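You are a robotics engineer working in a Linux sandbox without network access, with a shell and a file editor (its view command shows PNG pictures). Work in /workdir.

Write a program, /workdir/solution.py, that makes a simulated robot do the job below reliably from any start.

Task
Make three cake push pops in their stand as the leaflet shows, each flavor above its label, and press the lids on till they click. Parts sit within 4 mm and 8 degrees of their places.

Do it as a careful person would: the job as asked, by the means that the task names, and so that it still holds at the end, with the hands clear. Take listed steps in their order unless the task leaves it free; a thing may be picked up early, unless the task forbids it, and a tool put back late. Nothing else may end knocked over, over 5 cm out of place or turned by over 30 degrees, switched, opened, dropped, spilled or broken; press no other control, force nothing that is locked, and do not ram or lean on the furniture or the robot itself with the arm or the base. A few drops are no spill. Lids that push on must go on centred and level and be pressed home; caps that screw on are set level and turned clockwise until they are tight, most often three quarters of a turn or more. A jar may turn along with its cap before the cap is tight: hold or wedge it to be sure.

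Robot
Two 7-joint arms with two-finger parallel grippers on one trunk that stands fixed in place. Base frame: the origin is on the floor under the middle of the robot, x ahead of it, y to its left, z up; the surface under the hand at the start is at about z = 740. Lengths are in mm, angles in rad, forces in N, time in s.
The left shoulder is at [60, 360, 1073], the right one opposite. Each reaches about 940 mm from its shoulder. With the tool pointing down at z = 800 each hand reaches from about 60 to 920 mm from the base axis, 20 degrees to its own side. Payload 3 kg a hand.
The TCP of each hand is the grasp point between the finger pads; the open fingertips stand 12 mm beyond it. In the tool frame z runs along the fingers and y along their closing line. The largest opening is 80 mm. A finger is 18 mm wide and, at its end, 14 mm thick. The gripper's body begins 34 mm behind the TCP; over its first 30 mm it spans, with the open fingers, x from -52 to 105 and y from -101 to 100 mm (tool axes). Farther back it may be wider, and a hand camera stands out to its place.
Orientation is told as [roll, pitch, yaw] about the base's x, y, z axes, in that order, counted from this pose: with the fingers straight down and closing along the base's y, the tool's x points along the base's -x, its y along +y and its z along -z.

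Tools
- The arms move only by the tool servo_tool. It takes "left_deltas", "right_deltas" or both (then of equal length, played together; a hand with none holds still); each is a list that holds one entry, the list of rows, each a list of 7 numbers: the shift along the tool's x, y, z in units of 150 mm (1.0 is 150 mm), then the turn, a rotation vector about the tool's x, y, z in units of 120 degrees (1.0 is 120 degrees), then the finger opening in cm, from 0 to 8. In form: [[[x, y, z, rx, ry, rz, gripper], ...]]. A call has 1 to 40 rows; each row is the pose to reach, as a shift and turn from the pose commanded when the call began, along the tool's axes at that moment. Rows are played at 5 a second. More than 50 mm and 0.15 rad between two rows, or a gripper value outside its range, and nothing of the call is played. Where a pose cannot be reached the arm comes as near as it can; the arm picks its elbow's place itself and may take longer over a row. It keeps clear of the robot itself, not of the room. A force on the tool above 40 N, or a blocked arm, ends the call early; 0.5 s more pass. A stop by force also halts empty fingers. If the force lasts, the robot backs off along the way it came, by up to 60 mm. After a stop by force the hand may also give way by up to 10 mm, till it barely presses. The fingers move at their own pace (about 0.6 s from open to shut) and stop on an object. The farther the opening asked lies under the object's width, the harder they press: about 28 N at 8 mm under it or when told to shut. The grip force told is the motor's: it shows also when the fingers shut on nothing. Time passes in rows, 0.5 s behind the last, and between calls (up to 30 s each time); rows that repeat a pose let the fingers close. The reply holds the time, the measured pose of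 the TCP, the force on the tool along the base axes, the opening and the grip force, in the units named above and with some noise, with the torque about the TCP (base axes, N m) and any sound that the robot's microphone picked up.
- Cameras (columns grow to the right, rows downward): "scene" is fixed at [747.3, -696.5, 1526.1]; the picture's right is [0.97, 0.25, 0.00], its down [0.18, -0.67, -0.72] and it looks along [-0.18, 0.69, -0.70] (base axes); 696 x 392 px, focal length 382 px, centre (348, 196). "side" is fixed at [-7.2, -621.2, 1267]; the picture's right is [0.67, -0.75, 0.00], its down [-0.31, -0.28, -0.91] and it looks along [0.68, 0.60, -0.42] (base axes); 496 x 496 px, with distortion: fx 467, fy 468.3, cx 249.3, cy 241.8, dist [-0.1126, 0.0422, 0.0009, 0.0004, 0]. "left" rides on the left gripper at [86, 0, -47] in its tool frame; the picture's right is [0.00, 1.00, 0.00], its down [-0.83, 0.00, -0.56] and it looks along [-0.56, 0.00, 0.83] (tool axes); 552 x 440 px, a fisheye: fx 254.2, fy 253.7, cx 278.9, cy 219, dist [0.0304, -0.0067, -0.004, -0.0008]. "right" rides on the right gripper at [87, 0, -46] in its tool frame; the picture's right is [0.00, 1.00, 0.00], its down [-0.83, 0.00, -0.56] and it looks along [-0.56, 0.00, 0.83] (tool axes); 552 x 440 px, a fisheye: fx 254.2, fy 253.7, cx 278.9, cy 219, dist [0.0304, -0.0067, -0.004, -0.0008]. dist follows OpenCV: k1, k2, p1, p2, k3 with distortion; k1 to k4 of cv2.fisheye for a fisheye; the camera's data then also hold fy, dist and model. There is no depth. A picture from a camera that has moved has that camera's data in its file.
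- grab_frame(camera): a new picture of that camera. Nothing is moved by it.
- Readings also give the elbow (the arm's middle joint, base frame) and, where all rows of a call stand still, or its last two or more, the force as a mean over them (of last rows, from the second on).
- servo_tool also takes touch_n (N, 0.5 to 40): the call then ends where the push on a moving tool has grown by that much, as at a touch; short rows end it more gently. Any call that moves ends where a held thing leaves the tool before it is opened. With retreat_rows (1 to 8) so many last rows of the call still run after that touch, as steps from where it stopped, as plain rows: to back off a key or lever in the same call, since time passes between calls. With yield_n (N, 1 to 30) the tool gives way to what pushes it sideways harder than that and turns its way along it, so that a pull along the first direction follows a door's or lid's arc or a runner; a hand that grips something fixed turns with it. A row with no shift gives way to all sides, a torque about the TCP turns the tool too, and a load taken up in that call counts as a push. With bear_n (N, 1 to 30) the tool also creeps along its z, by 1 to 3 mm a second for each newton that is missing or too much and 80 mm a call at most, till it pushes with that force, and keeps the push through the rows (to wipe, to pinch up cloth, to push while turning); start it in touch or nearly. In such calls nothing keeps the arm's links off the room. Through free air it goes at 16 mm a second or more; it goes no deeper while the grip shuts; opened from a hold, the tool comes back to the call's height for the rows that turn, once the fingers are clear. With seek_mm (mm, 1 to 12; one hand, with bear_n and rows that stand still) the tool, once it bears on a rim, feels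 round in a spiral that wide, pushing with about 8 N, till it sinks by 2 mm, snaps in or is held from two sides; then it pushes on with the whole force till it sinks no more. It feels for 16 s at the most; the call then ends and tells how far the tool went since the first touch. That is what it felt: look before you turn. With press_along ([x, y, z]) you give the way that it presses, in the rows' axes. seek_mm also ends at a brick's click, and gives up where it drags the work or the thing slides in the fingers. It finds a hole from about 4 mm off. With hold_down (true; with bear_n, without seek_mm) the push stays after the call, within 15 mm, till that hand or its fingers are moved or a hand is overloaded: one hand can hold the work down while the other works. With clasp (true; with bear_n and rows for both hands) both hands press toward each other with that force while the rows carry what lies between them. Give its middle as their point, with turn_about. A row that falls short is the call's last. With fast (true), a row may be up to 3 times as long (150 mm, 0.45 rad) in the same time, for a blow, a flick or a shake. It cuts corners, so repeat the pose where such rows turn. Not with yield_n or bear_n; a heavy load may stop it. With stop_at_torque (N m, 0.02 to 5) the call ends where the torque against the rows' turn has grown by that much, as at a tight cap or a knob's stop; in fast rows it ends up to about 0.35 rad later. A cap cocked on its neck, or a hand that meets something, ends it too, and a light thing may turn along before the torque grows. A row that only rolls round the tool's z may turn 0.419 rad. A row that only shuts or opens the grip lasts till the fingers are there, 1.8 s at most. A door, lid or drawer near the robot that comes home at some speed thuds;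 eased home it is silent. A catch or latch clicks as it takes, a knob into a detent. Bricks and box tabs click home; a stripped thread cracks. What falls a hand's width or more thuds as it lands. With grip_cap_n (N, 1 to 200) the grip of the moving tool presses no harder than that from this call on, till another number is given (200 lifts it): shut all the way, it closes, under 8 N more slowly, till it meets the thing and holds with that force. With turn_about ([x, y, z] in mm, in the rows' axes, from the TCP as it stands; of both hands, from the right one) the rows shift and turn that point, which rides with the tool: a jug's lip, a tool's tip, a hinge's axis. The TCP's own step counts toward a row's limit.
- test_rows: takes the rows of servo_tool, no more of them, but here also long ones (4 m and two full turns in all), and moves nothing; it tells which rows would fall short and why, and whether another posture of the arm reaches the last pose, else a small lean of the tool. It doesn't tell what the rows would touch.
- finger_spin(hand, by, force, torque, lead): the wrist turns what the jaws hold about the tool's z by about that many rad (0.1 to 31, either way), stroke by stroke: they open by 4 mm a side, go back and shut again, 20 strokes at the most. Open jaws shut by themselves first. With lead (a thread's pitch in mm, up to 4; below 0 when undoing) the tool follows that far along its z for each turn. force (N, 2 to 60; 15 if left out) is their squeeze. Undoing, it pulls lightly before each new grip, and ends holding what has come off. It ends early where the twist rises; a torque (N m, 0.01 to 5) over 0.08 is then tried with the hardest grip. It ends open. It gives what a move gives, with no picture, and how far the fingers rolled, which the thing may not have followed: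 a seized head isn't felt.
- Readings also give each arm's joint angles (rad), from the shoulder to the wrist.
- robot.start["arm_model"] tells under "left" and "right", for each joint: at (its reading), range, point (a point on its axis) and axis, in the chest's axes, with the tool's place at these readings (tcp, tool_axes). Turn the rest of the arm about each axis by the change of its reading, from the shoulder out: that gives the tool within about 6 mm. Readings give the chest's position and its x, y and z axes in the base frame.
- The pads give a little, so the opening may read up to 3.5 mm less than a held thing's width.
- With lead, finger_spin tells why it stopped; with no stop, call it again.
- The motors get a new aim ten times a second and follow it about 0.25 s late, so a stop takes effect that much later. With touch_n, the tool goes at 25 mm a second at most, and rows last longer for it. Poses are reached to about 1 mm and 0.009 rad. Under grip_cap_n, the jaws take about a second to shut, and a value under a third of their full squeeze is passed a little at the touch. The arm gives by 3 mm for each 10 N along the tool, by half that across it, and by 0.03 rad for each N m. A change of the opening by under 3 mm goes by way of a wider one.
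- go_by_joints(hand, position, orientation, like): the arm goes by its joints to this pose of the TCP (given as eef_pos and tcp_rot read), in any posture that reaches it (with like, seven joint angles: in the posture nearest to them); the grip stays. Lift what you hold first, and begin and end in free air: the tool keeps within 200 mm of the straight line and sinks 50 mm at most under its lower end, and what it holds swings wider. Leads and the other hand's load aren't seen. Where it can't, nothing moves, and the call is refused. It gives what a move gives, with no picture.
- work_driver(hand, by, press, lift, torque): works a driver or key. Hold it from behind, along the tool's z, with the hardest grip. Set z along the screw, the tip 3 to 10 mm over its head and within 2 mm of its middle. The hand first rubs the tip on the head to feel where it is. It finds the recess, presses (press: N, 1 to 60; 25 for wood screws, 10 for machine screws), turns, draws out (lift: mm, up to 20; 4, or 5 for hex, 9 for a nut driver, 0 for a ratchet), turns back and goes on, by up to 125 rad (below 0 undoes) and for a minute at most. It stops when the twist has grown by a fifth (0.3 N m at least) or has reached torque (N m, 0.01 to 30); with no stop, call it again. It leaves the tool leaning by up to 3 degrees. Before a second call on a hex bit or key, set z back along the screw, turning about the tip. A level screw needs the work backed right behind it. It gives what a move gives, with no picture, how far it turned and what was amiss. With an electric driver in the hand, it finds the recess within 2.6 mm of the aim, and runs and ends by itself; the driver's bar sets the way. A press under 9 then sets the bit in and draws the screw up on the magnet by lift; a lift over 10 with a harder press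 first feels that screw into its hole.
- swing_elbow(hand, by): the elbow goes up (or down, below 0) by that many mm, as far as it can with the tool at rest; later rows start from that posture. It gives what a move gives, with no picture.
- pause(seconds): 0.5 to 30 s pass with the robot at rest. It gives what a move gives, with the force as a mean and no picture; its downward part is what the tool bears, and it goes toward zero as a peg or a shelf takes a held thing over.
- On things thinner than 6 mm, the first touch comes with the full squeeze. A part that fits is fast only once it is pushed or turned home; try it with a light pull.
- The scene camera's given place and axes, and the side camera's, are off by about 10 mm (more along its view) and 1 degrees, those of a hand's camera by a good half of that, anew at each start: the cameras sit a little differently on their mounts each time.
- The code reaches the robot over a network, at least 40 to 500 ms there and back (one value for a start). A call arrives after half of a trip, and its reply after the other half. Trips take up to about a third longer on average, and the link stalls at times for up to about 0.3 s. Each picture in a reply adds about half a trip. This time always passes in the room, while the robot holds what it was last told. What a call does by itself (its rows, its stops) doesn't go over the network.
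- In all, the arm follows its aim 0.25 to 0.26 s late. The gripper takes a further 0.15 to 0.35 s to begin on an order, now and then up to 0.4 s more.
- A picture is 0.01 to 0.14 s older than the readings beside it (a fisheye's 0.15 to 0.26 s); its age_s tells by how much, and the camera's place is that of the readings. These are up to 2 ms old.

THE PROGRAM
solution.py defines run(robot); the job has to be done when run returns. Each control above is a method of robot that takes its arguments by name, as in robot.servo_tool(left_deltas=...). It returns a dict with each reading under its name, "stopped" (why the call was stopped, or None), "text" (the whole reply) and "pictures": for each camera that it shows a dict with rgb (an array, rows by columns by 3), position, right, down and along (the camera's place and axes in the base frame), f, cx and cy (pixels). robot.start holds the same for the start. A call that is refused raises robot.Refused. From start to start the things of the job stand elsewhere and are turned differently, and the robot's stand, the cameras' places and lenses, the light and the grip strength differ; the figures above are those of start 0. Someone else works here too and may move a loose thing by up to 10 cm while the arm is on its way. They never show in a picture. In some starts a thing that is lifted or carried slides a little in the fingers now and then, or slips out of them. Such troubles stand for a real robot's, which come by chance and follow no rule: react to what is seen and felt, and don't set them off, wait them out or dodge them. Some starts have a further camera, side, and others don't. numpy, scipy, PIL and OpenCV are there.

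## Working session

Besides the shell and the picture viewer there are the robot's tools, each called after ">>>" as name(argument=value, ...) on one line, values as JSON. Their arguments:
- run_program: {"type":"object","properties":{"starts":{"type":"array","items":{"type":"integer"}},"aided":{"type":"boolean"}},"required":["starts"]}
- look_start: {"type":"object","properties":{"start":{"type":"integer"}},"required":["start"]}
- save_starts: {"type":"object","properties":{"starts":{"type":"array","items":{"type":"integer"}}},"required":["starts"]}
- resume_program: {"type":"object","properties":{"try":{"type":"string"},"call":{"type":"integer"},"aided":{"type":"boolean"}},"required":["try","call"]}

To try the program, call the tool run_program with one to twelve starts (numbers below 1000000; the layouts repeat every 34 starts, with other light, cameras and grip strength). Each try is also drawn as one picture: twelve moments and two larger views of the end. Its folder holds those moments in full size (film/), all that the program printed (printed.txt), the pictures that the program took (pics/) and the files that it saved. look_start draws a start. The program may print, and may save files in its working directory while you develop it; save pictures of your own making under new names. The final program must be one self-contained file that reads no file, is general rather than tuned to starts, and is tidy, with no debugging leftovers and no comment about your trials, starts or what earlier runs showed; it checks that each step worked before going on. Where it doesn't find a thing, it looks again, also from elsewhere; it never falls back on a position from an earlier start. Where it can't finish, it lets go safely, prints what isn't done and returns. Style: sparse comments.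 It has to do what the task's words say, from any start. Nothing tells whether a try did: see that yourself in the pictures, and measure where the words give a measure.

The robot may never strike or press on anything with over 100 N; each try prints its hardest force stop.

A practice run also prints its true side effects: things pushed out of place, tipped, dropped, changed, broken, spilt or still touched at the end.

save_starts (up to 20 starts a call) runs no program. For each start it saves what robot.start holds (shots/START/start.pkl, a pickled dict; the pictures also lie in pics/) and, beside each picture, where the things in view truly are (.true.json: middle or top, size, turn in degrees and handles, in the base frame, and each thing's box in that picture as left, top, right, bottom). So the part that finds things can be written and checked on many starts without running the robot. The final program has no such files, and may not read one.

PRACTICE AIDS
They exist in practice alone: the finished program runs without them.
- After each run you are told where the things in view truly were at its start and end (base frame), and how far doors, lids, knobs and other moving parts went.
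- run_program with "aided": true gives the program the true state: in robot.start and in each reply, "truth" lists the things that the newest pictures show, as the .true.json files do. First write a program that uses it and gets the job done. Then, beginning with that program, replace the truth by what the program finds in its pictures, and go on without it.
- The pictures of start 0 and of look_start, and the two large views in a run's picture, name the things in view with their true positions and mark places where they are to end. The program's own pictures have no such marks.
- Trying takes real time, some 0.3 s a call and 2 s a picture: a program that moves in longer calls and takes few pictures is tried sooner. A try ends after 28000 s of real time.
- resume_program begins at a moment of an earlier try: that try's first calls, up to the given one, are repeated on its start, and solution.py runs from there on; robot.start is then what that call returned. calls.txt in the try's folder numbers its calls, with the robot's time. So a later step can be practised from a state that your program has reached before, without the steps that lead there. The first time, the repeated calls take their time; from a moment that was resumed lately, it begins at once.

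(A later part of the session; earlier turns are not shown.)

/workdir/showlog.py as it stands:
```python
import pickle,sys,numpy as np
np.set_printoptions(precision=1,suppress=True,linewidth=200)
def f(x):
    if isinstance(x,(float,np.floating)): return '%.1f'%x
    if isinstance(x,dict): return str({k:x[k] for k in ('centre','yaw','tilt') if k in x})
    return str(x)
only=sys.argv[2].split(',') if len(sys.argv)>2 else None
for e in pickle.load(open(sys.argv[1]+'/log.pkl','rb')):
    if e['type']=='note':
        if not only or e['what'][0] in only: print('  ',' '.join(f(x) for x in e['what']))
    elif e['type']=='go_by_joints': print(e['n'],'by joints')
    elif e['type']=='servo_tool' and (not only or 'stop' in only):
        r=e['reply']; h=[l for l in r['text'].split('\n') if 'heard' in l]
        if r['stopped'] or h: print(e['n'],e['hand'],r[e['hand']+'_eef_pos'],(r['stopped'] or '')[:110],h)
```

>>> run_program(starts=[26,6,7,9,11,12,13,14,15,17,20,21], aided=true)

```text
start 26: the program ran to its end; ended at 983 s after 367 calls; force stops 0; side effects: none; picture: runs/013_start26/film.png
truly, at the start (base frame, mm): push pop stand middle [726.0, 89.0, 775.0], turned -90.0 degrees; push pop tube middle [712.0, 331.0, 773.0], turned -82.0 degrees; push pop tube middle [701.0, 412.0, 773.0], turned -82.0 degrees; push pop tube middle [689.0, 498.0, 773.0], turned -82.0 degrees; cocoa sponge round middle [891.0, -253.0, 752.0], turned -49.0 degrees; berry sponge round middle [516.0, -343.0, 752.0], turned 12.0 degrees; lemon sponge round middle [516.0, -151.0, 752.0], turned 60.0 degrees; moss sponge round middle [814.0, 53.0, 761.0], turned 47.0 degrees; moss sponge round middle [595.0, 160.0, 761.0], turned 104.0 degrees; moss sponge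 round middle [509.0, -262.0, 761.0], turned 135.0 degrees; push pop lid middle [653.0, -96.0, 760.0], turned -139.0 degrees; push pop lid middle [773.0, -98.0, 760.0], turned 180.0 degrees; push pop lid middle [793.0, -294.0, 760.0], turned -111.0 degrees; marble sponge board middle [718.0, -180.0, 744.0], turned -90.0 degrees
truly, at the end (base frame, mm): push pop stand middle [725.0, 89.0, 775.0], turned -90.0 degrees; push pop tube middle [724.0, 89.0, 814.0], turned -160.0 degrees; push pop tube middle [726.0, 173.0, 814.0], turned -152.0 degrees; push pop tube middle [724.0, 4.0, 814.0], turned -14.0 degrees; cocoa sponge round middle [727.0, 174.0, 826.0], turned -3.0 degrees; berry sponge round middle [724.0, 88.0, 826.0], turned -176.0 degrees; lemon sponge round middle [724.0, 3.0, 826.0], turned 96.0 degrees; moss sponge round middle [727.0, 174.0, 860.0], turned -145.0 degrees; moss sponge round middle [724.0, 4.0, 860.0], turned 163.0 degrees; moss sponge round middle [724.0, 87.0, 860.0], turned 135.0 degrees; push pop lid middle [724.0, 89.0, 882.0], turned -101.0 degrees; push pop lid middle [726.0, 173.0, 883.0], turned 127.0 degrees; push pop lid middle [724.0, 4.0, 882.0], turned -148.0 degrees
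Not done: a lid does not click - in the stand: [['tube', 'cocoa', 'moss'], ['tube', 'berry', 'moss', 'lid'], ['tube', 'lemon', 'moss', 'lid']]

start 6: the program ran to its end; ended at 862 s after 298 calls; force stops 0; side effects: none; picture: runs/013_start6/film.png
truly, at the start (base frame, mm): push pop stand middle [551.0, 30.0, 775.0], turned -40.0 degrees; push pop tube middle [568.0, 214.0, 773.0], turned -101.0 degrees; push pop tube middle [584.0, 294.0, 773.0], turned -101.0 degrees; push pop tube middle [601.0, 378.0, 773.0], turned -101.0 degrees; cocoa sponge round middle [543.0, -172.0, 752.0], turned -166.0 degrees; berry sponge round middle [676.0, -230.0, 760.0], turned 149.0 degrees; lemon sponge round middle [672.0, -313.0, 760.0], turned 94.0 degrees; moss sponge round middle [902.0, -375.0, 761.0], turned 0.0 degrees; moss sponge round middle [808.0, 10.0, 761.0], turned -112.0 degrees; moss sponge round middle [720.0, -416.0, 765.0], turned 166.0 degrees; push pop lid middle [851.0, -275.0, 757.0], turned 5.0 degrees; push pop lid middle [812.0, -155.0, 758.0], turned -177.0 degrees; push pop lid middle [542.0, -309.0, 752.0], turned -160.0 degrees; marble tube board middle [590.0, 295.0, 748.0], turned -101.0 degrees; marble sponge board middle [718.0, -280.0, 744.0], turned -90.0 degrees
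truly, at the end (base frame, mm): push pop stand middle [551.0, 30.0, 775.0], turned -40.0 degrees; push pop tube middle [487.0, 84.0, 814.0], turned -178.0 degrees; push pop tube middle [551.0, 31.0, 814.0], turned -176.0 degrees; push pop tube middle [616.0, -26.0, 814.0], turned 166.0 degrees; cocoa sponge round middle [487.0, 85.0, 826.0], turned -166.0 degrees; berry sponge round middle [551.0, 31.0, 826.0], turned 143.0 degrees; lemon sponge round middle [616.0, -27.0, 826.0], turned 91.0 degrees; moss sponge round middle [487.0, 85.0, 860.0], turned -11.0 degrees; moss sponge round middle [551.0, 32.0, 860.0], turned -32.0 degrees; moss sponge round middle [616.0, -26.0, 860.0], turned 170.0 degrees; push pop lid middle [551.0, 31.0, 882.0], turned -40.0 degrees; push pop lid middle [487.0, 84.0, 882.0], turned -21.0 degrees; push pop lid middle [616.0, -26.0, 882.0], turned -162.0 degrees; marble tube board middle [591.0, 295.0, 748.0], turned -101.0 degrees

start 7: the program ran to its end; ended at 478 s after 151 calls; force stops 0; side effects: none; picture: runs/013_start7/film.png
truly, at the start (base frame, mm): push pop stand middle [644.0, 139.0, 775.0], turned -89.0 degrees; push pop tube middle [608.0, 376.0, 773.0], turned -93.0 degrees; push pop tube middle [612.0, 458.0, 773.0], turned -93.0 degrees; push pop tube middle [616.0, 544.0, 773.0], turned -93.0 degrees; cocoa sponge round middle [745.0, 115.0, 752.0], turned 97.0 degrees; berry sponge round middle [446.0, -16.0, 752.0], turned 96.0 degrees; lemon sponge round middle [680.0, -262.0, 759.0], turned -75.0 degrees; moss sponge round middle [747.0, 31.0, 761.0], turned 71.0 degrees; moss sponge round middle [597.0, -92.0, 769.0], turned -166.0 degrees; moss sponge round middle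 [522.0, 66.0, 761.0], turned -159.0 degrees; push pop lid middle [487.0, -307.0, 752.0], turned -113.0 degrees; push pop lid middle [754.0, -57.0, 760.0], turned -87.0 degrees; push pop lid middle [417.0, -166.0, 752.0], turned 19.0 degrees; marble sponge board middle [680.0, -138.0, 744.0], turned -87.0 degrees; marble tube board middle [618.0, 459.0, 748.0], turned -93.0 degrees
truly, at the end (base frame, mm): push pop stand middle [644.0, 139.0, 775.0], turned -89.0 degrees; push pop tube middle [645.0, 54.0, 814.0], turned -175.0 degrees; push pop tube middle [644.0, 139.0, 814.0], turned -175.0 degrees; push pop tube middle [641.0, 224.0, 814.0], turned -161.0 degrees; cocoa sponge round middle [745.0, 115.0, 752.0], turned 97.0 degrees; berry sponge round middle [446.0, -16.0, 752.0], turned 96.0 degrees; lemon sponge round middle [680.0, -262.0, 759.0], turned -75.0 degrees; moss sponge round middle [747.0, 31.0, 761.0], turned 71.0 degrees; moss sponge round middle [597.0, -92.0, 769.0], turned -166.0 degrees; moss sponge round middle [522.0, 66.0, 761.0], turned -159.0 degrees; push pop lid middle [487.0, -307.0, 752.0], turned -113.0 degrees; push pop lid middle [754.0, -57.0, 760.0], turned -87.0 degrees; push pop lid middle [417.0, -166.0, 752.0], turned 19.0 degrees; marble tube board middle [618.0, 459.0, 748.0], turned -93.0 degrees
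Not done: no lemon could be seated - in the stand: [['tube'], ['tube'], ['tube']]

start 9: the program ran to its end; ended at 851 s after 329 calls; force stops 0; side effects: none; picture: runs/013_start9/film.png
truly, at the start (base frame, mm): push pop stand middle [578.0, 6.0, 775.0], turned 169.0 degrees; push pop tube middle [626.0, 279.0, 773.0], turned -117.0 degrees; push pop tube middle [663.0, 352.0, 773.0], turned -117.0 degrees; push pop tube middle [702.0, 429.0, 773.0], turned -117.0 degrees; cocoa sponge round middle [837.0, -43.0, 752.0], turned 98.0 degrees; berry sponge round middle [694.0, 126.0, 752.0], turned -106.0 degrees; lemon sponge round middle [555.0, -408.0, 752.0], turned 80.0 degrees; moss sponge round middle [776.0, -346.0, 769.0], turned -40.0 degrees; moss sponge round middle [473.0, -152.0, 761.0], turned -43.0 degrees; moss sponge round middle [726.0, -420.0, 761.0], turned -140.0 degrees; push pop lid middle [591.0, -255.0, 758.0], turned -4.0 degrees; push pop lid middle [783.0, 144.0, 752.0], turned -10.0 degrees; push pop lid middle [888.0, -307.0, 752.0], turned -100.0 degrees; marble tube board middle [670.0, 352.0, 748.0], turned -117.0 degrees; marble sponge board middle [718.0, -230.0, 744.0], turned -90.0 degrees
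truly, at the end (base frame, mm): push pop stand middle [578.0, 6.0, 775.0], turned 169.0 degrees; push pop tube middle [661.0, -11.0, 814.0], turned -179.0 degrees; push pop tube middle [578.0, 5.0, 814.0], turned -179.0 degrees; push pop tube middle [494.0, 23.0, 814.0], turned 172.0 degrees; cocoa sponge round middle [661.0, -11.0, 826.0], turned 154.0 degrees; berry sponge round middle [578.0, 5.0, 826.0], turned -98.0 degrees; lemon sponge round middle [494.0, 24.0, 826.0], turned 83.0 degrees; moss sponge round middle [578.0, 5.0, 860.0], turned -25.0 degrees; moss sponge round middle [494.0, 23.0, 860.0], turned -38.0 degrees; moss sponge round middle [661.0, -11.0, 860.0], turned -137.0 degrees; push pop lid middle [494.0, 23.0, 882.0], turned -8.0 degrees; push pop lid middle [661.0, -11.0, 882.0], turned -7.0 degrees; push pop lid middle [578.0, 5.0, 882.0], turned -149.0 degrees

start 11: the program ran to its end; ended at 647 s after 271 calls; force stops 0; side effects: none; picture: runs/013_start11/film.png
truly, at the start (base frame, mm): push pop stand middle [574.0, -2.0, 775.0], turned -15.0 degrees; push pop tube middle [690.0, 202.0, 773.0], turned -71.0 degrees; push pop tube middle [663.0, 280.0, 773.0], turned -71.0 degrees; push pop tube middle [636.0, 361.0, 773.0], turned -71.0 degrees; cocoa sponge round middle [495.0, -155.0, 752.0], turned 28.0 degrees; berry sponge round middle [703.0, -158.0, 752.0], turned -88.0 degrees; lemon sponge round middle [437.0, -256.0, 752.0], turned 82.0 degrees; moss sponge round middle [615.0, -164.0, 761.0], turned 19.0 degrees; moss sponge round middle [602.0, -400.0, 769.0], turned 148.0 degrees; moss sponge round middle [659.0, -256.0, 769.0], turned 103.0 degrees; push pop lid middle [587.0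, -530.0, 752.0], turned -59.0 degrees; push pop lid middle [750.0, -313.0, 760.0], turned -42.0 degrees; push pop lid middle [865.0, -351.0, 752.0], turned 18.0 degrees; marble tube board middle [668.0, 284.0, 748.0], turned -71.0 degrees; marble sponge board middle [668.0, -330.0, 744.0], turned -90.0 degrees; push pop leaflet middle [915.0, 15.0, 873.0], turned -91.0 degrees
truly, at the end (base frame, mm): push pop stand middle [574.0, -2.0, 775.0], turned -15.0 degrees; push pop tube middle [491.0, 21.0, 814.0], turned 178.0 degrees; push pop tube middle [574.0, -2.0, 814.0], turned 175.0 degrees; push pop tube middle [656.0, -26.0, 814.0], turned 166.0 degrees; cocoa sponge round middle [493.0, 21.0, 826.0], turned 26.0 degrees; berry sponge round middle [573.0, -3.0, 826.0], turned -91.0 degrees; lemon sponge round middle [655.0, -26.0, 826.0], turned 81.0 degrees; moss sponge round middle [574.0, -3.0, 860.0], turned 19.0 degrees; moss sponge round middle [491.0, 21.0, 860.0], turned 147.0 degrees; moss sponge round middle [655.0, -26.0, 860.0], turned 103.0 degrees; push pop lid middle [491.0, 21.0, 882.0], turned -60.0 degrees; push pop lid middle [656.0, -26.0, 882.0], turned -43.0 degrees; push pop lid middle [574.0, -2.0, 882.0], turned -35.0 degrees

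start 12: the program ran to its end; ended at 927 s after 340 calls; force stops 0; side effects: none; picture: runs/013_start12/film.png
truly, at the start (base frame, mm): push pop stand middle [536.0, -81.0, 775.0], turned -180.0 degrees; push pop tube middle [686.0, 83.0, 773.0], turned -86.0 degrees; push pop tube middle [681.0, 165.0, 773.0], turned -86.0 degrees; push pop tube middle [676.0, 251.0, 773.0], turned -86.0 degrees; cocoa sponge round middle [433.0, -351.0, 752.0], turned 105.0 degrees; berry sponge round middle [727.0, -180.0, 752.0], turned 70.0 degrees; lemon sponge round middle [506.0, -228.0, 752.0], turned 166.0 degrees; moss sponge round middle [642.0, -426.0, 769.0], turned -15.0 degrees; moss sponge round middle [811.0, -416.0, 767.0], turned 148.0 degrees; moss sponge round middle [609.0, -216.0, 761.0], turned -63.0 degrees; push pop lid middle [648.0, -607.0, 752.0], turned 55.0 degrees; push pop lid middle [879.0, -548.0, 752.0], turned 4.0 degrees; push pop lid middle [697.0, -329.0, 760.0], turned -49.0 degrees; marble sponge board middle [684.0, -418.0, 744.0], turned -89.0 degrees; marble tube board middle [687.0, 168.0, 748.0], turned -86.0 degrees
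truly, at the end (base frame, mm): push pop stand middle [536.0, -81.0, 775.0], turned -180.0 degrees; push pop tube middle [535.0, -80.0, 814.0], turned 7.0 degrees; push pop tube middle [451.0, -80.0, 814.0], turned 7.0 degrees; push pop tube middle [621.0, -81.0, 814.0], turned 158.0 degrees; cocoa sponge round middle [621.0, -80.0, 826.0], turned 104.0 degrees; berry sponge round middle [535.0, -82.0, 826.0], turned 73.0 degrees; lemon sponge round middle [451.0, -81.0, 826.0], turned 166.0 degrees; moss sponge round middle [622.0, -82.0, 860.0], turned -15.0 degrees; moss sponge round middle [451.0, -81.0, 860.0], turned 70.0 degrees; moss sponge round middle [535.0, -82.0, 860.0], turned -63.0 degrees; push pop lid middle [535.0, -80.0, 882.0], turned 54.0 degrees; push pop lid middle [451.0, -80.0, 882.0], turned -116.0 degrees; push pop lid middle [621.0, -81.0, 882.0], turned -48.0 degrees

start 13: the program ran to its end; ended at 136 s after 52 calls; force stops 0; side effects: none; picture: runs/013_start13/film.png
truly, at the start (base frame, mm): push pop stand middle [697.0, 164.0, 775.0], turned 76.0 degrees; push pop tube middle [590.0, 399.0, 773.0], turned -115.0 degrees; push pop tube middle [624.0, 473.0, 773.0], turned -115.0 degrees; push pop tube middle [660.0, 552.0, 773.0], turned -115.0 degrees; cocoa sponge round middle [492.0, -55.0, 752.0], turned -121.0 degrees; berry sponge round middle [601.0, -6.0, 759.0], turned 137.0 degrees; lemon sponge round middle [744.0, -68.0, 760.0], turned 44.0 degrees; moss sponge round middle [585.0, -132.0, 769.0], turned -122.0 degrees; moss sponge round middle [512.0, 46.0, 761.0], turned 83.0 degrees; moss sponge round middle [835.0, -164.0, 761.0], turned -167.0 degrees; push pop lid middle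 [651.0, -345.0, 752.0], turned 71.0 degrees; push pop lid middle [566.0, 236.0, 752.0], turned -99.0 degrees; push pop lid middle [673.0, -225.0, 760.0], turned -1.0 degrees; marble sponge board middle [668.0, -130.0, 744.0], turned -90.0 degrees; marble tube board middle [630.0, 473.0, 748.0], turned -115.0 degrees
truly, at the end (base frame, mm): push pop stand middle [697.0, 164.0, 775.0], turned 76.0 degrees; push pop tube middle [590.0, 399.0, 773.0], turned -115.0 degrees; push pop tube middle [624.0, 473.0, 773.0], turned -115.0 degrees; push pop tube middle [660.0, 552.0, 773.0], turned -115.0 degrees; cocoa sponge round middle [492.0, -55.0, 752.0], turned -121.0 degrees; berry sponge round middle [601.0, -6.0, 759.0], turned 137.0 degrees; lemon sponge round middle [744.0, -68.0, 760.0], turned 44.0 degrees; moss sponge round middle [585.0, -132.0, 769.0], turned -122.0 degrees; moss sponge round middle [512.0, 46.0, 761.0], turned 83.0 degrees; moss sponge round middle [835.0, -164.0, 761.0], turned -167.0 degrees; push pop lid middle [651.0, -345.0, 752.0], turned 71.0 degrees; push pop lid middle [566.0, 236.0, 752.0], turned -99.0 degrees; push pop lid middle [673.0, -225.0, 760.0], turned -1.0 degrees
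Not done: the stand or the leaflet was not found - in the stand: [[], [], []]

start 14: the program ran to its end; ended at 745 s after 280 calls; force stops 0; side effects: none; picture: runs/013_start14/film.png
truly, at the start (base frame, mm): push pop stand middle [556.0, 235.0, 775.0], turned 180.0 degrees; push pop tube middle [596.0, 439.0, 773.0], turned -124.0 degrees; push pop tube middle [642.0, 507.0, 773.0], turned -124.0 degrees; push pop tube middle [691.0, 578.0, 773.0], turned -124.0 degrees; cocoa sponge round middle [390.0, 44.0, 752.0], turned -39.0 degrees; berry sponge round middle [777.0, 142.0, 752.0], turned 131.0 degrees; lemon sponge round middle [654.0, 6.0, 760.0], turned 91.0 degrees; moss sponge round middle [616.0, -63.0, 769.0], turned -7.0 degrees; moss sponge round middle [852.0, -134.0, 761.0], turned -165.0 degrees; moss sponge round middle [488.0, -179.0, 761.0], turned 154.0 degrees; push pop lid middle [746.0, -80.0, 760.0], turned -90.0 degrees; push pop lid middle [680.0, 109.0, 752.0], turned 109.0 degrees; push pop lid middle [518.0, -257.0, 752.0], turned -173.0 degrees; marble sponge board middle [668.0, -80.0, 744.0], turned -90.0 degrees; marble tube board middle [648.0, 505.0, 748.0], turned -124.0 degrees
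truly, at the end (base frame, mm): push pop stand middle [556.0, 235.0, 775.0], turned 180.0 degrees; push pop tube middle [641.0, 234.0, 814.0], turned -159.0 degrees; push pop tube middle [555.0, 235.0, 814.0], turned -159.0 degrees; push pop tube middle [471.0, 237.0, 814.0], turned 179.0 degrees; cocoa sponge round middle [640.0, 235.0, 826.0], turned -39.0 degrees; berry sponge round middle [555.0, 235.0, 826.0], turned -142.0 degrees; lemon sponge round middle [471.0, 236.0, 826.0], turned 110.0 degrees; moss sponge round middle [641.0, 234.0, 860.0], turned -8.0 degrees; moss sponge round middle [470.0, 238.0, 860.0], turned -7.0 degrees; moss sponge round middle [555.0, 235.0, 860.0], turned -162.0 degrees; push pop lid middle [555.0, 235.0, 882.0], turned -90.0 degrees; push pop lid middle [641.0, 234.0, 882.0], turned 110.0 degrees; push pop lid middle [471.0, 237.0, 882.0], turned 127.0 degrees; marble tube board middle [648.0, 505.0, 748.0], turned -124.0 degrees

start 15: the program ran to its end; ended at 849 s after 323 calls; force stops 0; side effects: none; picture: runs/013_start15/film.png
truly, at the start (base frame, mm): push pop stand middle [629.0, 159.0, 775.0], turned -83.0 degrees; push pop tube middle [697.0, 390.0, 773.0], turned -94.0 degrees; push pop tube middle [702.0, 472.0, 773.0], turned -94.0 degrees; push pop tube middle [707.0, 558.0, 773.0], turned -94.0 degrees; cocoa sponge round middle [524.0, 193.0, 752.0], turned 91.0 degrees; berry sponge round middle [514.0, -301.0, 752.0], turned 145.0 degrees; lemon sponge round middle [436.0, -87.0, 752.0], turned 76.0 degrees; moss sponge round middle [580.0, -62.0, 769.0], turned -47.0 degrees; moss sponge round middle [585.0, -310.0, 761.0], turned -80.0 degrees; moss sponge round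 middle [725.0, -297.0, 761.0], turned -18.0 degrees; push pop lid middle [750.0, 88.0, 752.0], turned -107.0 degrees; push pop lid middle [649.0, -193.0, 760.0], turned -141.0 degrees; push pop lid middle [863.0, -118.0, 752.0], turned -31.0 degrees; marble sponge board middle [668.0, -130.0, 744.0], turned -90.0 degrees; marble tube board middle [708.0, 474.0, 748.0], turned -94.0 degrees
truly, at the end (base frame, mm): push pop stand middle [629.0, 159.0, 775.0], turned -83.0 degrees; push pop tube middle [640.0, 73.0, 814.0], turned 129.0 degrees; push pop tube middle [618.0, 243.0, 814.0], turned -150.0 degrees; push pop tube middle [630.0, 159.0, 814.0], turned 174.0 degrees; cocoa sponge round middle [619.0, 243.0, 826.0], turned 136.0 degrees; berry sponge round middle [628.0, 159.0, 826.0], turned 84.0 degrees; lemon sponge round middle [641.0, 73.0, 826.0], turned 76.0 degrees; moss sponge round middle [640.0, 73.0, 860.0], turned -49.0 degrees; moss sponge round middle [619.0, 243.0, 860.0], turned 167.0 degrees; moss sponge round middle [630.0, 159.0, 860.0], turned -64.0 degrees; push pop lid middle [640.0, 73.0, 882.0], turned -93.0 degrees; push pop lid middle [630.0, 159.0, 882.0], turned 158.0 degrees; push pop lid middle [618.0, 243.0, 882.0], turned -22.0 degrees

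start 17: the program ran to its end; ended at 118 s after 52 calls; force stops 0; side effects: none; picture: runs/013_start17/film.png
truly, at the start (base frame, mm): push pop stand middle [587.0, 63.0, 775.0], turned 67.0 degrees; push pop tube middle [645.0, 290.0, 773.0], turned -80.0 degrees; push pop tube middle [632.0, 371.0, 773.0], turned -80.0 degrees; push pop tube middle [617.0, 456.0, 773.0], turned -80.0 degrees; cocoa sponge round middle [582.0, -169.0, 760.0], turned -81.0 degrees; berry sponge round middle [722.0, 122.0, 752.0], turned 90.0 degrees; lemon sponge round middle [659.0, -216.0, 760.0], turned -76.0 degrees; moss sponge round middle [544.0, -399.0, 761.0], turned -17.0 degrees; moss sponge round middle [566.0, -234.0, 769.0], turned -169.0 degrees; moss sponge round middle [713.0, -308.0, 769.0], turned 130.0 degrees; push pop lid middle [844.0, -205.0, 752.0], turned -17.0 degrees; push pop lid middle [649.0, -434.0, 752.0], turned -104.0 degrees; push pop lid middle [864.0, -352.0, 752.0], turned -154.0 degrees; marble sponge board middle [668.0, -230.0, 744.0], turned -90.0 degrees; marble tube board middle [637.0, 374.0, 748.0], turned -80.0 degrees
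truly, at the end (base frame, mm): push pop stand middle [587.0, 63.0, 775.0], turned 67.0 degrees; push pop tube middle [645.0, 290.0, 773.0], turned -80.0 degrees; push pop tube middle [632.0, 371.0, 773.0], turned -80.0 degrees; push pop tube middle [617.0, 456.0, 773.0], turned -80.0 degrees; cocoa sponge round middle [582.0, -169.0, 760.0], turned -81.0 degrees; berry sponge round middle [722.0, 122.0, 752.0], turned 90.0 degrees; lemon sponge round middle [659.0, -216.0, 760.0], turned -76.0 degrees; moss sponge round middle [544.0, -399.0, 761.0], turned -17.0 degrees; moss sponge round middle [566.0, -234.0, 769.0], turned -169.0 degrees; moss sponge round middle [713.0, -308.0, 769.0], turned 130.0 degrees; push pop lid middle [844.0, -205.0, 752.0], turned -17.0 degrees; push pop lid middle [649.0, -434.0, 752.0], turned -104.0 degrees; push pop lid middle [864.0, -352.0, 752.0], turned -154.0 degrees; marble tube board middle [637.0, 374.0, 748.0], turned -80.0 degrees
Not done: the stand or the leaflet was not found - in the stand: [[], [], []]

start 20: the program ran to its end; ended at 128 s after 52 calls; force stops 0; side effects: none; picture: runs/013_start20/film.png
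truly, at the start (base frame, mm): push pop stand middle [672.0, 164.0, 775.0], turned 93.0 degrees; push pop tube middle [684.0, 364.0, 773.0], turned -87.0 degrees; push pop tube middle [680.0, 446.0, 773.0], turned -87.0 degrees; push pop tube middle [676.0, 532.0, 773.0], turned -87.0 degrees; cocoa sponge round middle [419.0, -25.0, 752.0], turned 80.0 degrees; berry sponge round middle [817.0, -317.0, 752.0], turned -27.0 degrees; lemon sponge round middle [601.0, -124.0, 760.0], turned 53.0 degrees; moss sponge round middle [770.0, 109.0, 761.0], turned 60.0 degrees; moss sponge round middle [490.0, -194.0, 761.0], turned -70.0 degrees; moss sponge round middle [605.0, -47.0, 769.0], turned -115.0 degrees; push pop lid middle [509.0, 173.0, 752.0], turned -162.0 degrees; push pop lid middle [776.0, -139.0, 760.0], turned 70.0 degrees; push pop lid middle [560.0, 62.0, 752.0], turned -41.0 degrees; marble sponge board middle [678.0, -135.0, 744.0], turned -89.0 degrees; marble tube board middle [686.0, 448.0, 748.0], turned -87.0 degrees
truly, at the end (base frame, mm): push pop stand middle [672.0, 164.0, 775.0], turned 93.0 degrees; push pop tube middle [684.0, 364.0, 773.0], turned -87.0 degrees; push pop tube middle [680.0, 446.0, 773.0], turned -87.0 degrees; push pop tube middle [676.0, 532.0, 773.0], turned -87.0 degrees; cocoa sponge round middle [419.0, -25.0, 752.0], turned 80.0 degrees; berry sponge round middle [817.0, -317.0, 752.0], turned -27.0 degrees; lemon sponge round middle [601.0, -124.0, 760.0], turned 53.0 degrees; moss sponge round middle [770.0, 109.0, 761.0], turned 60.0 degrees; moss sponge round middle [490.0, -194.0, 761.0], turned -70.0 degrees; moss sponge round middle [605.0, -47.0, 769.0], turned -115.0 degrees; push pop lid middle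 [509.0, 173.0, 752.0], turned -162.0 degrees; push pop lid middle [776.0, -139.0, 760.0], turned 70.0 degrees; push pop lid middle [560.0, 62.0, 752.0], turned -41.0 degrees
Not done: the stand or the leaflet was not found - in the stand: [[], [], []]

start 21: the program ran to its end; ended at 832 s after 302 calls; force stops 0; side effects: none; picture: runs/013_start21/film.png
truly, at the start (base frame, mm): push pop stand middle [633.0, 131.0, 775.0], turned -89.0 degrees; push pop tube middle [566.0, 373.0, 773.0], turned -112.0 degrees; push pop tube middle [596.0, 449.0, 773.0], turned -112.0 degrees; push pop tube middle [628.0, 529.0, 773.0], turned -112.0 degrees; cocoa sponge round middle [538.0, 106.0, 752.0], turned -2.0 degrees; berry sponge round middle [777.0, -337.0, 752.0], turned 53.0 degrees; lemon sponge round middle [748.0, 76.0, 752.0], turned -131.0 degrees; moss sponge round middle [482.0, -105.0, 761.0], turned 144.0 degrees; moss sponge round middle [609.0, -355.0, 761.0], turned -104.0 degrees; moss sponge round middle [658.0, -59.0, 769.0], turned -15.0 degrees; push pop lid middle [783.0, -203.0, 760.0], turned 114.0 degrees; push pop lid middle [599.0, -170.0, 760.0], turned -180.0 degrees; push pop lid middle [539.0, -257.0, 756.0], turned 44.0 degrees; marble tube board middle [603.0, 449.0, 748.0], turned -112.0 degrees; marble sponge board middle [668.0, -130.0, 744.0], turned -90.0 degrees
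truly, at the end (base frame, mm): push pop stand middle [633.0, 131.0, 775.0], turned -89.0 degrees; push pop tube middle [633.0, 216.0, 814.0], turned -159.0 degrees; push pop tube middle [634.0, 46.0, 814.0], turned -173.0 degrees; push pop tube middle [634.0, 131.0, 814.0], turned 139.0 degrees; cocoa sponge round middle [633.0, 216.0, 826.0], turned 28.0 degrees; berry sponge round middle [634.0, 131.0, 826.0], turned 57.0 degrees; lemon sponge round middle [633.0, 47.0, 826.0], turned -130.0 degrees; moss sponge round middle [634.0, 130.0, 860.0], turned 145.0 degrees; moss sponge round middle [632.0, 216.0, 860.0], turned 92.0 degrees; moss sponge round middle [634.0, 46.0, 860.0], turned -14.0 degrees; push pop lid middle [634.0, 46.0, 882.0], turned 77.0 degrees; push pop lid middle [634.0, 131.0, 882.0], turned 136.0 degrees; push pop lid middle [633.0, 216.0, 882.0], turned 40.0 degrees; marble tube board middle [603.0, 449.0, 748.0], turned -112.0 degrees
```

```bash
cd /workdir; python3 ev.py runs/013* | sed 's/short-[345]#[0-9]*//g; s/  */ /g' | cut -c1-1100; python3 showlog.py runs/013_start13 stand,leaflet
```

```text
013_start11 |tu |tu short14#60 |tu |le |be |co held(4mm,0deg,q0.65)#131 |mo |mo |mo |li snap p894.1 |li snap p894.0 |li snap p894.1
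013_start12 |tu held(3mm,3deg,q0.39)#38 target(0mm,q0.00)#38 regrasp#38 held(4mm,3deg,q0.54)#42 stand moved#61 |tu |tu> |tu |tu> |tu |co seated([ 2 1 -3],q0.52)#169 |be |le by joints#188 |mo |mo |mo tilt23 tilt22 held(3mm,0deg,q0.56)#253 |li snap p893.9 |li seated([-2 0 2],q0.52)#304 snap p894.1 |li snap p894.1
013_start13 
013_start14 |tu |tu |tu |co by joints#79 seated([ 1 -1 -3],q0.50)#97 |be |le SLIP#124@[604.0, 69.4, 928.7] thud slipped#124 s |le |mo |mo |mo |li snap p894.1 |li snap p894.0 |li snap p894.0
013_start15 |tu held(4mm,1deg,q0.47)#38 |tu> by joints#45 |tu |tu> |tu |le again(0.34,0.08)#114 nt#114 |le |be |co SLIP#159@[523.6, 193.8, 825.5] slipped#159 by joints#162 s |co |mo |mo |mo by joints#223 |li snap p894.1 |li snap p894.1 |li snap by joints#314 p894.8 by joints#320
013_start17 
013_start20 
013_start21 |tu |tu |tu> |tu |le |be SLIP#123@[778.5, -337.8, 824.6] slipped#123 s |be held(6mm,0deg,q0.68)#139 |co |mo |mo by joints#183 |mo |li snap p893.9 |li snap p893.9 |li tilt10 nt#278 |li tilt11 tilt11 snap p893.9
013_start26 |tu> |tu short22#57 |tu> |tu |tu> |tu |le |be short3#163 |co short3#182 |mo |mo |mo>9 SLIP#230@[810.8, 53.5, 831.4] slipped#230 s |mo> no room#240 nt#240 |mo>9 SLIP#252@[531.5, 181.5, 791.2] slipped#252 s |mo |li short4#290 snap p894.0 |li short4#316 seated([-3 1 2],q0.53)#319 snap p893.9 |li by joints#345 p930.2 by joints#351 p939.9 by joints#357 p944.7 by joints#362
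013_start6 |tu |tu held(3mm,1deg,q0.48)#55 |tu |le |be |co by joints#118 again(0.34,0.11)#123 nt#123 |co |mo tilt14 tilt14 |mo |mo |li tilt10 nt#204 |li tilt13 nt#207 |li snap p894.0 |li tilt10 tilt10 snap p894.0 |li tilt13 tilt14 held(1mm,7deg,q0.62)#263 regrasp#263 |li snap p894.0
013_start7 |tu |tu |tu |le tilt100 nt#81 |le by joints#83 nt#86 |le by joints#88 tilt99 nt#91 |le by joints#93 nt#96 |le by joints#98 tilt99 nt#101 |le by joints#103 nt#106 |le by joints#108 tilt99 nt#111 |le by joints#113 nt#116 |le by joints#118 tilt99 nt#121 |le by joints#123 nt#126 |le by joints#128 tilt97 nt#131 |le by joints#133 nt#136 |le by joints#138 tilt100 nt#141 |le by joints#143 nt#146 by joints#149
013_start9 |tu |tu |tu |co seated([-0 -2 1],q0.41)#96 |be |le again(0.35,0.08)#122 nt#122 |le |mo SLIP#148@[696.5, -110.7, 929.7] thud slipped#148 s |mo |mo |mo |li short3#219 snap p894.0 |li snap short3#244 p893.9 |li tilt10 nt#256 |li nt#261 |li tilt8 nt#267 |li nt#272 |li tilt10 nt#278 |li nt#283 |li tilt10 nt#289 |li nt#294 |li tilt11 nt#300 |li tilt14 tilt15 snap p894.1 by joints#327
   stand 0.5 0.7
   leaflet 0.6
   stand 0.5 0.7
   leaflet 0.7
```

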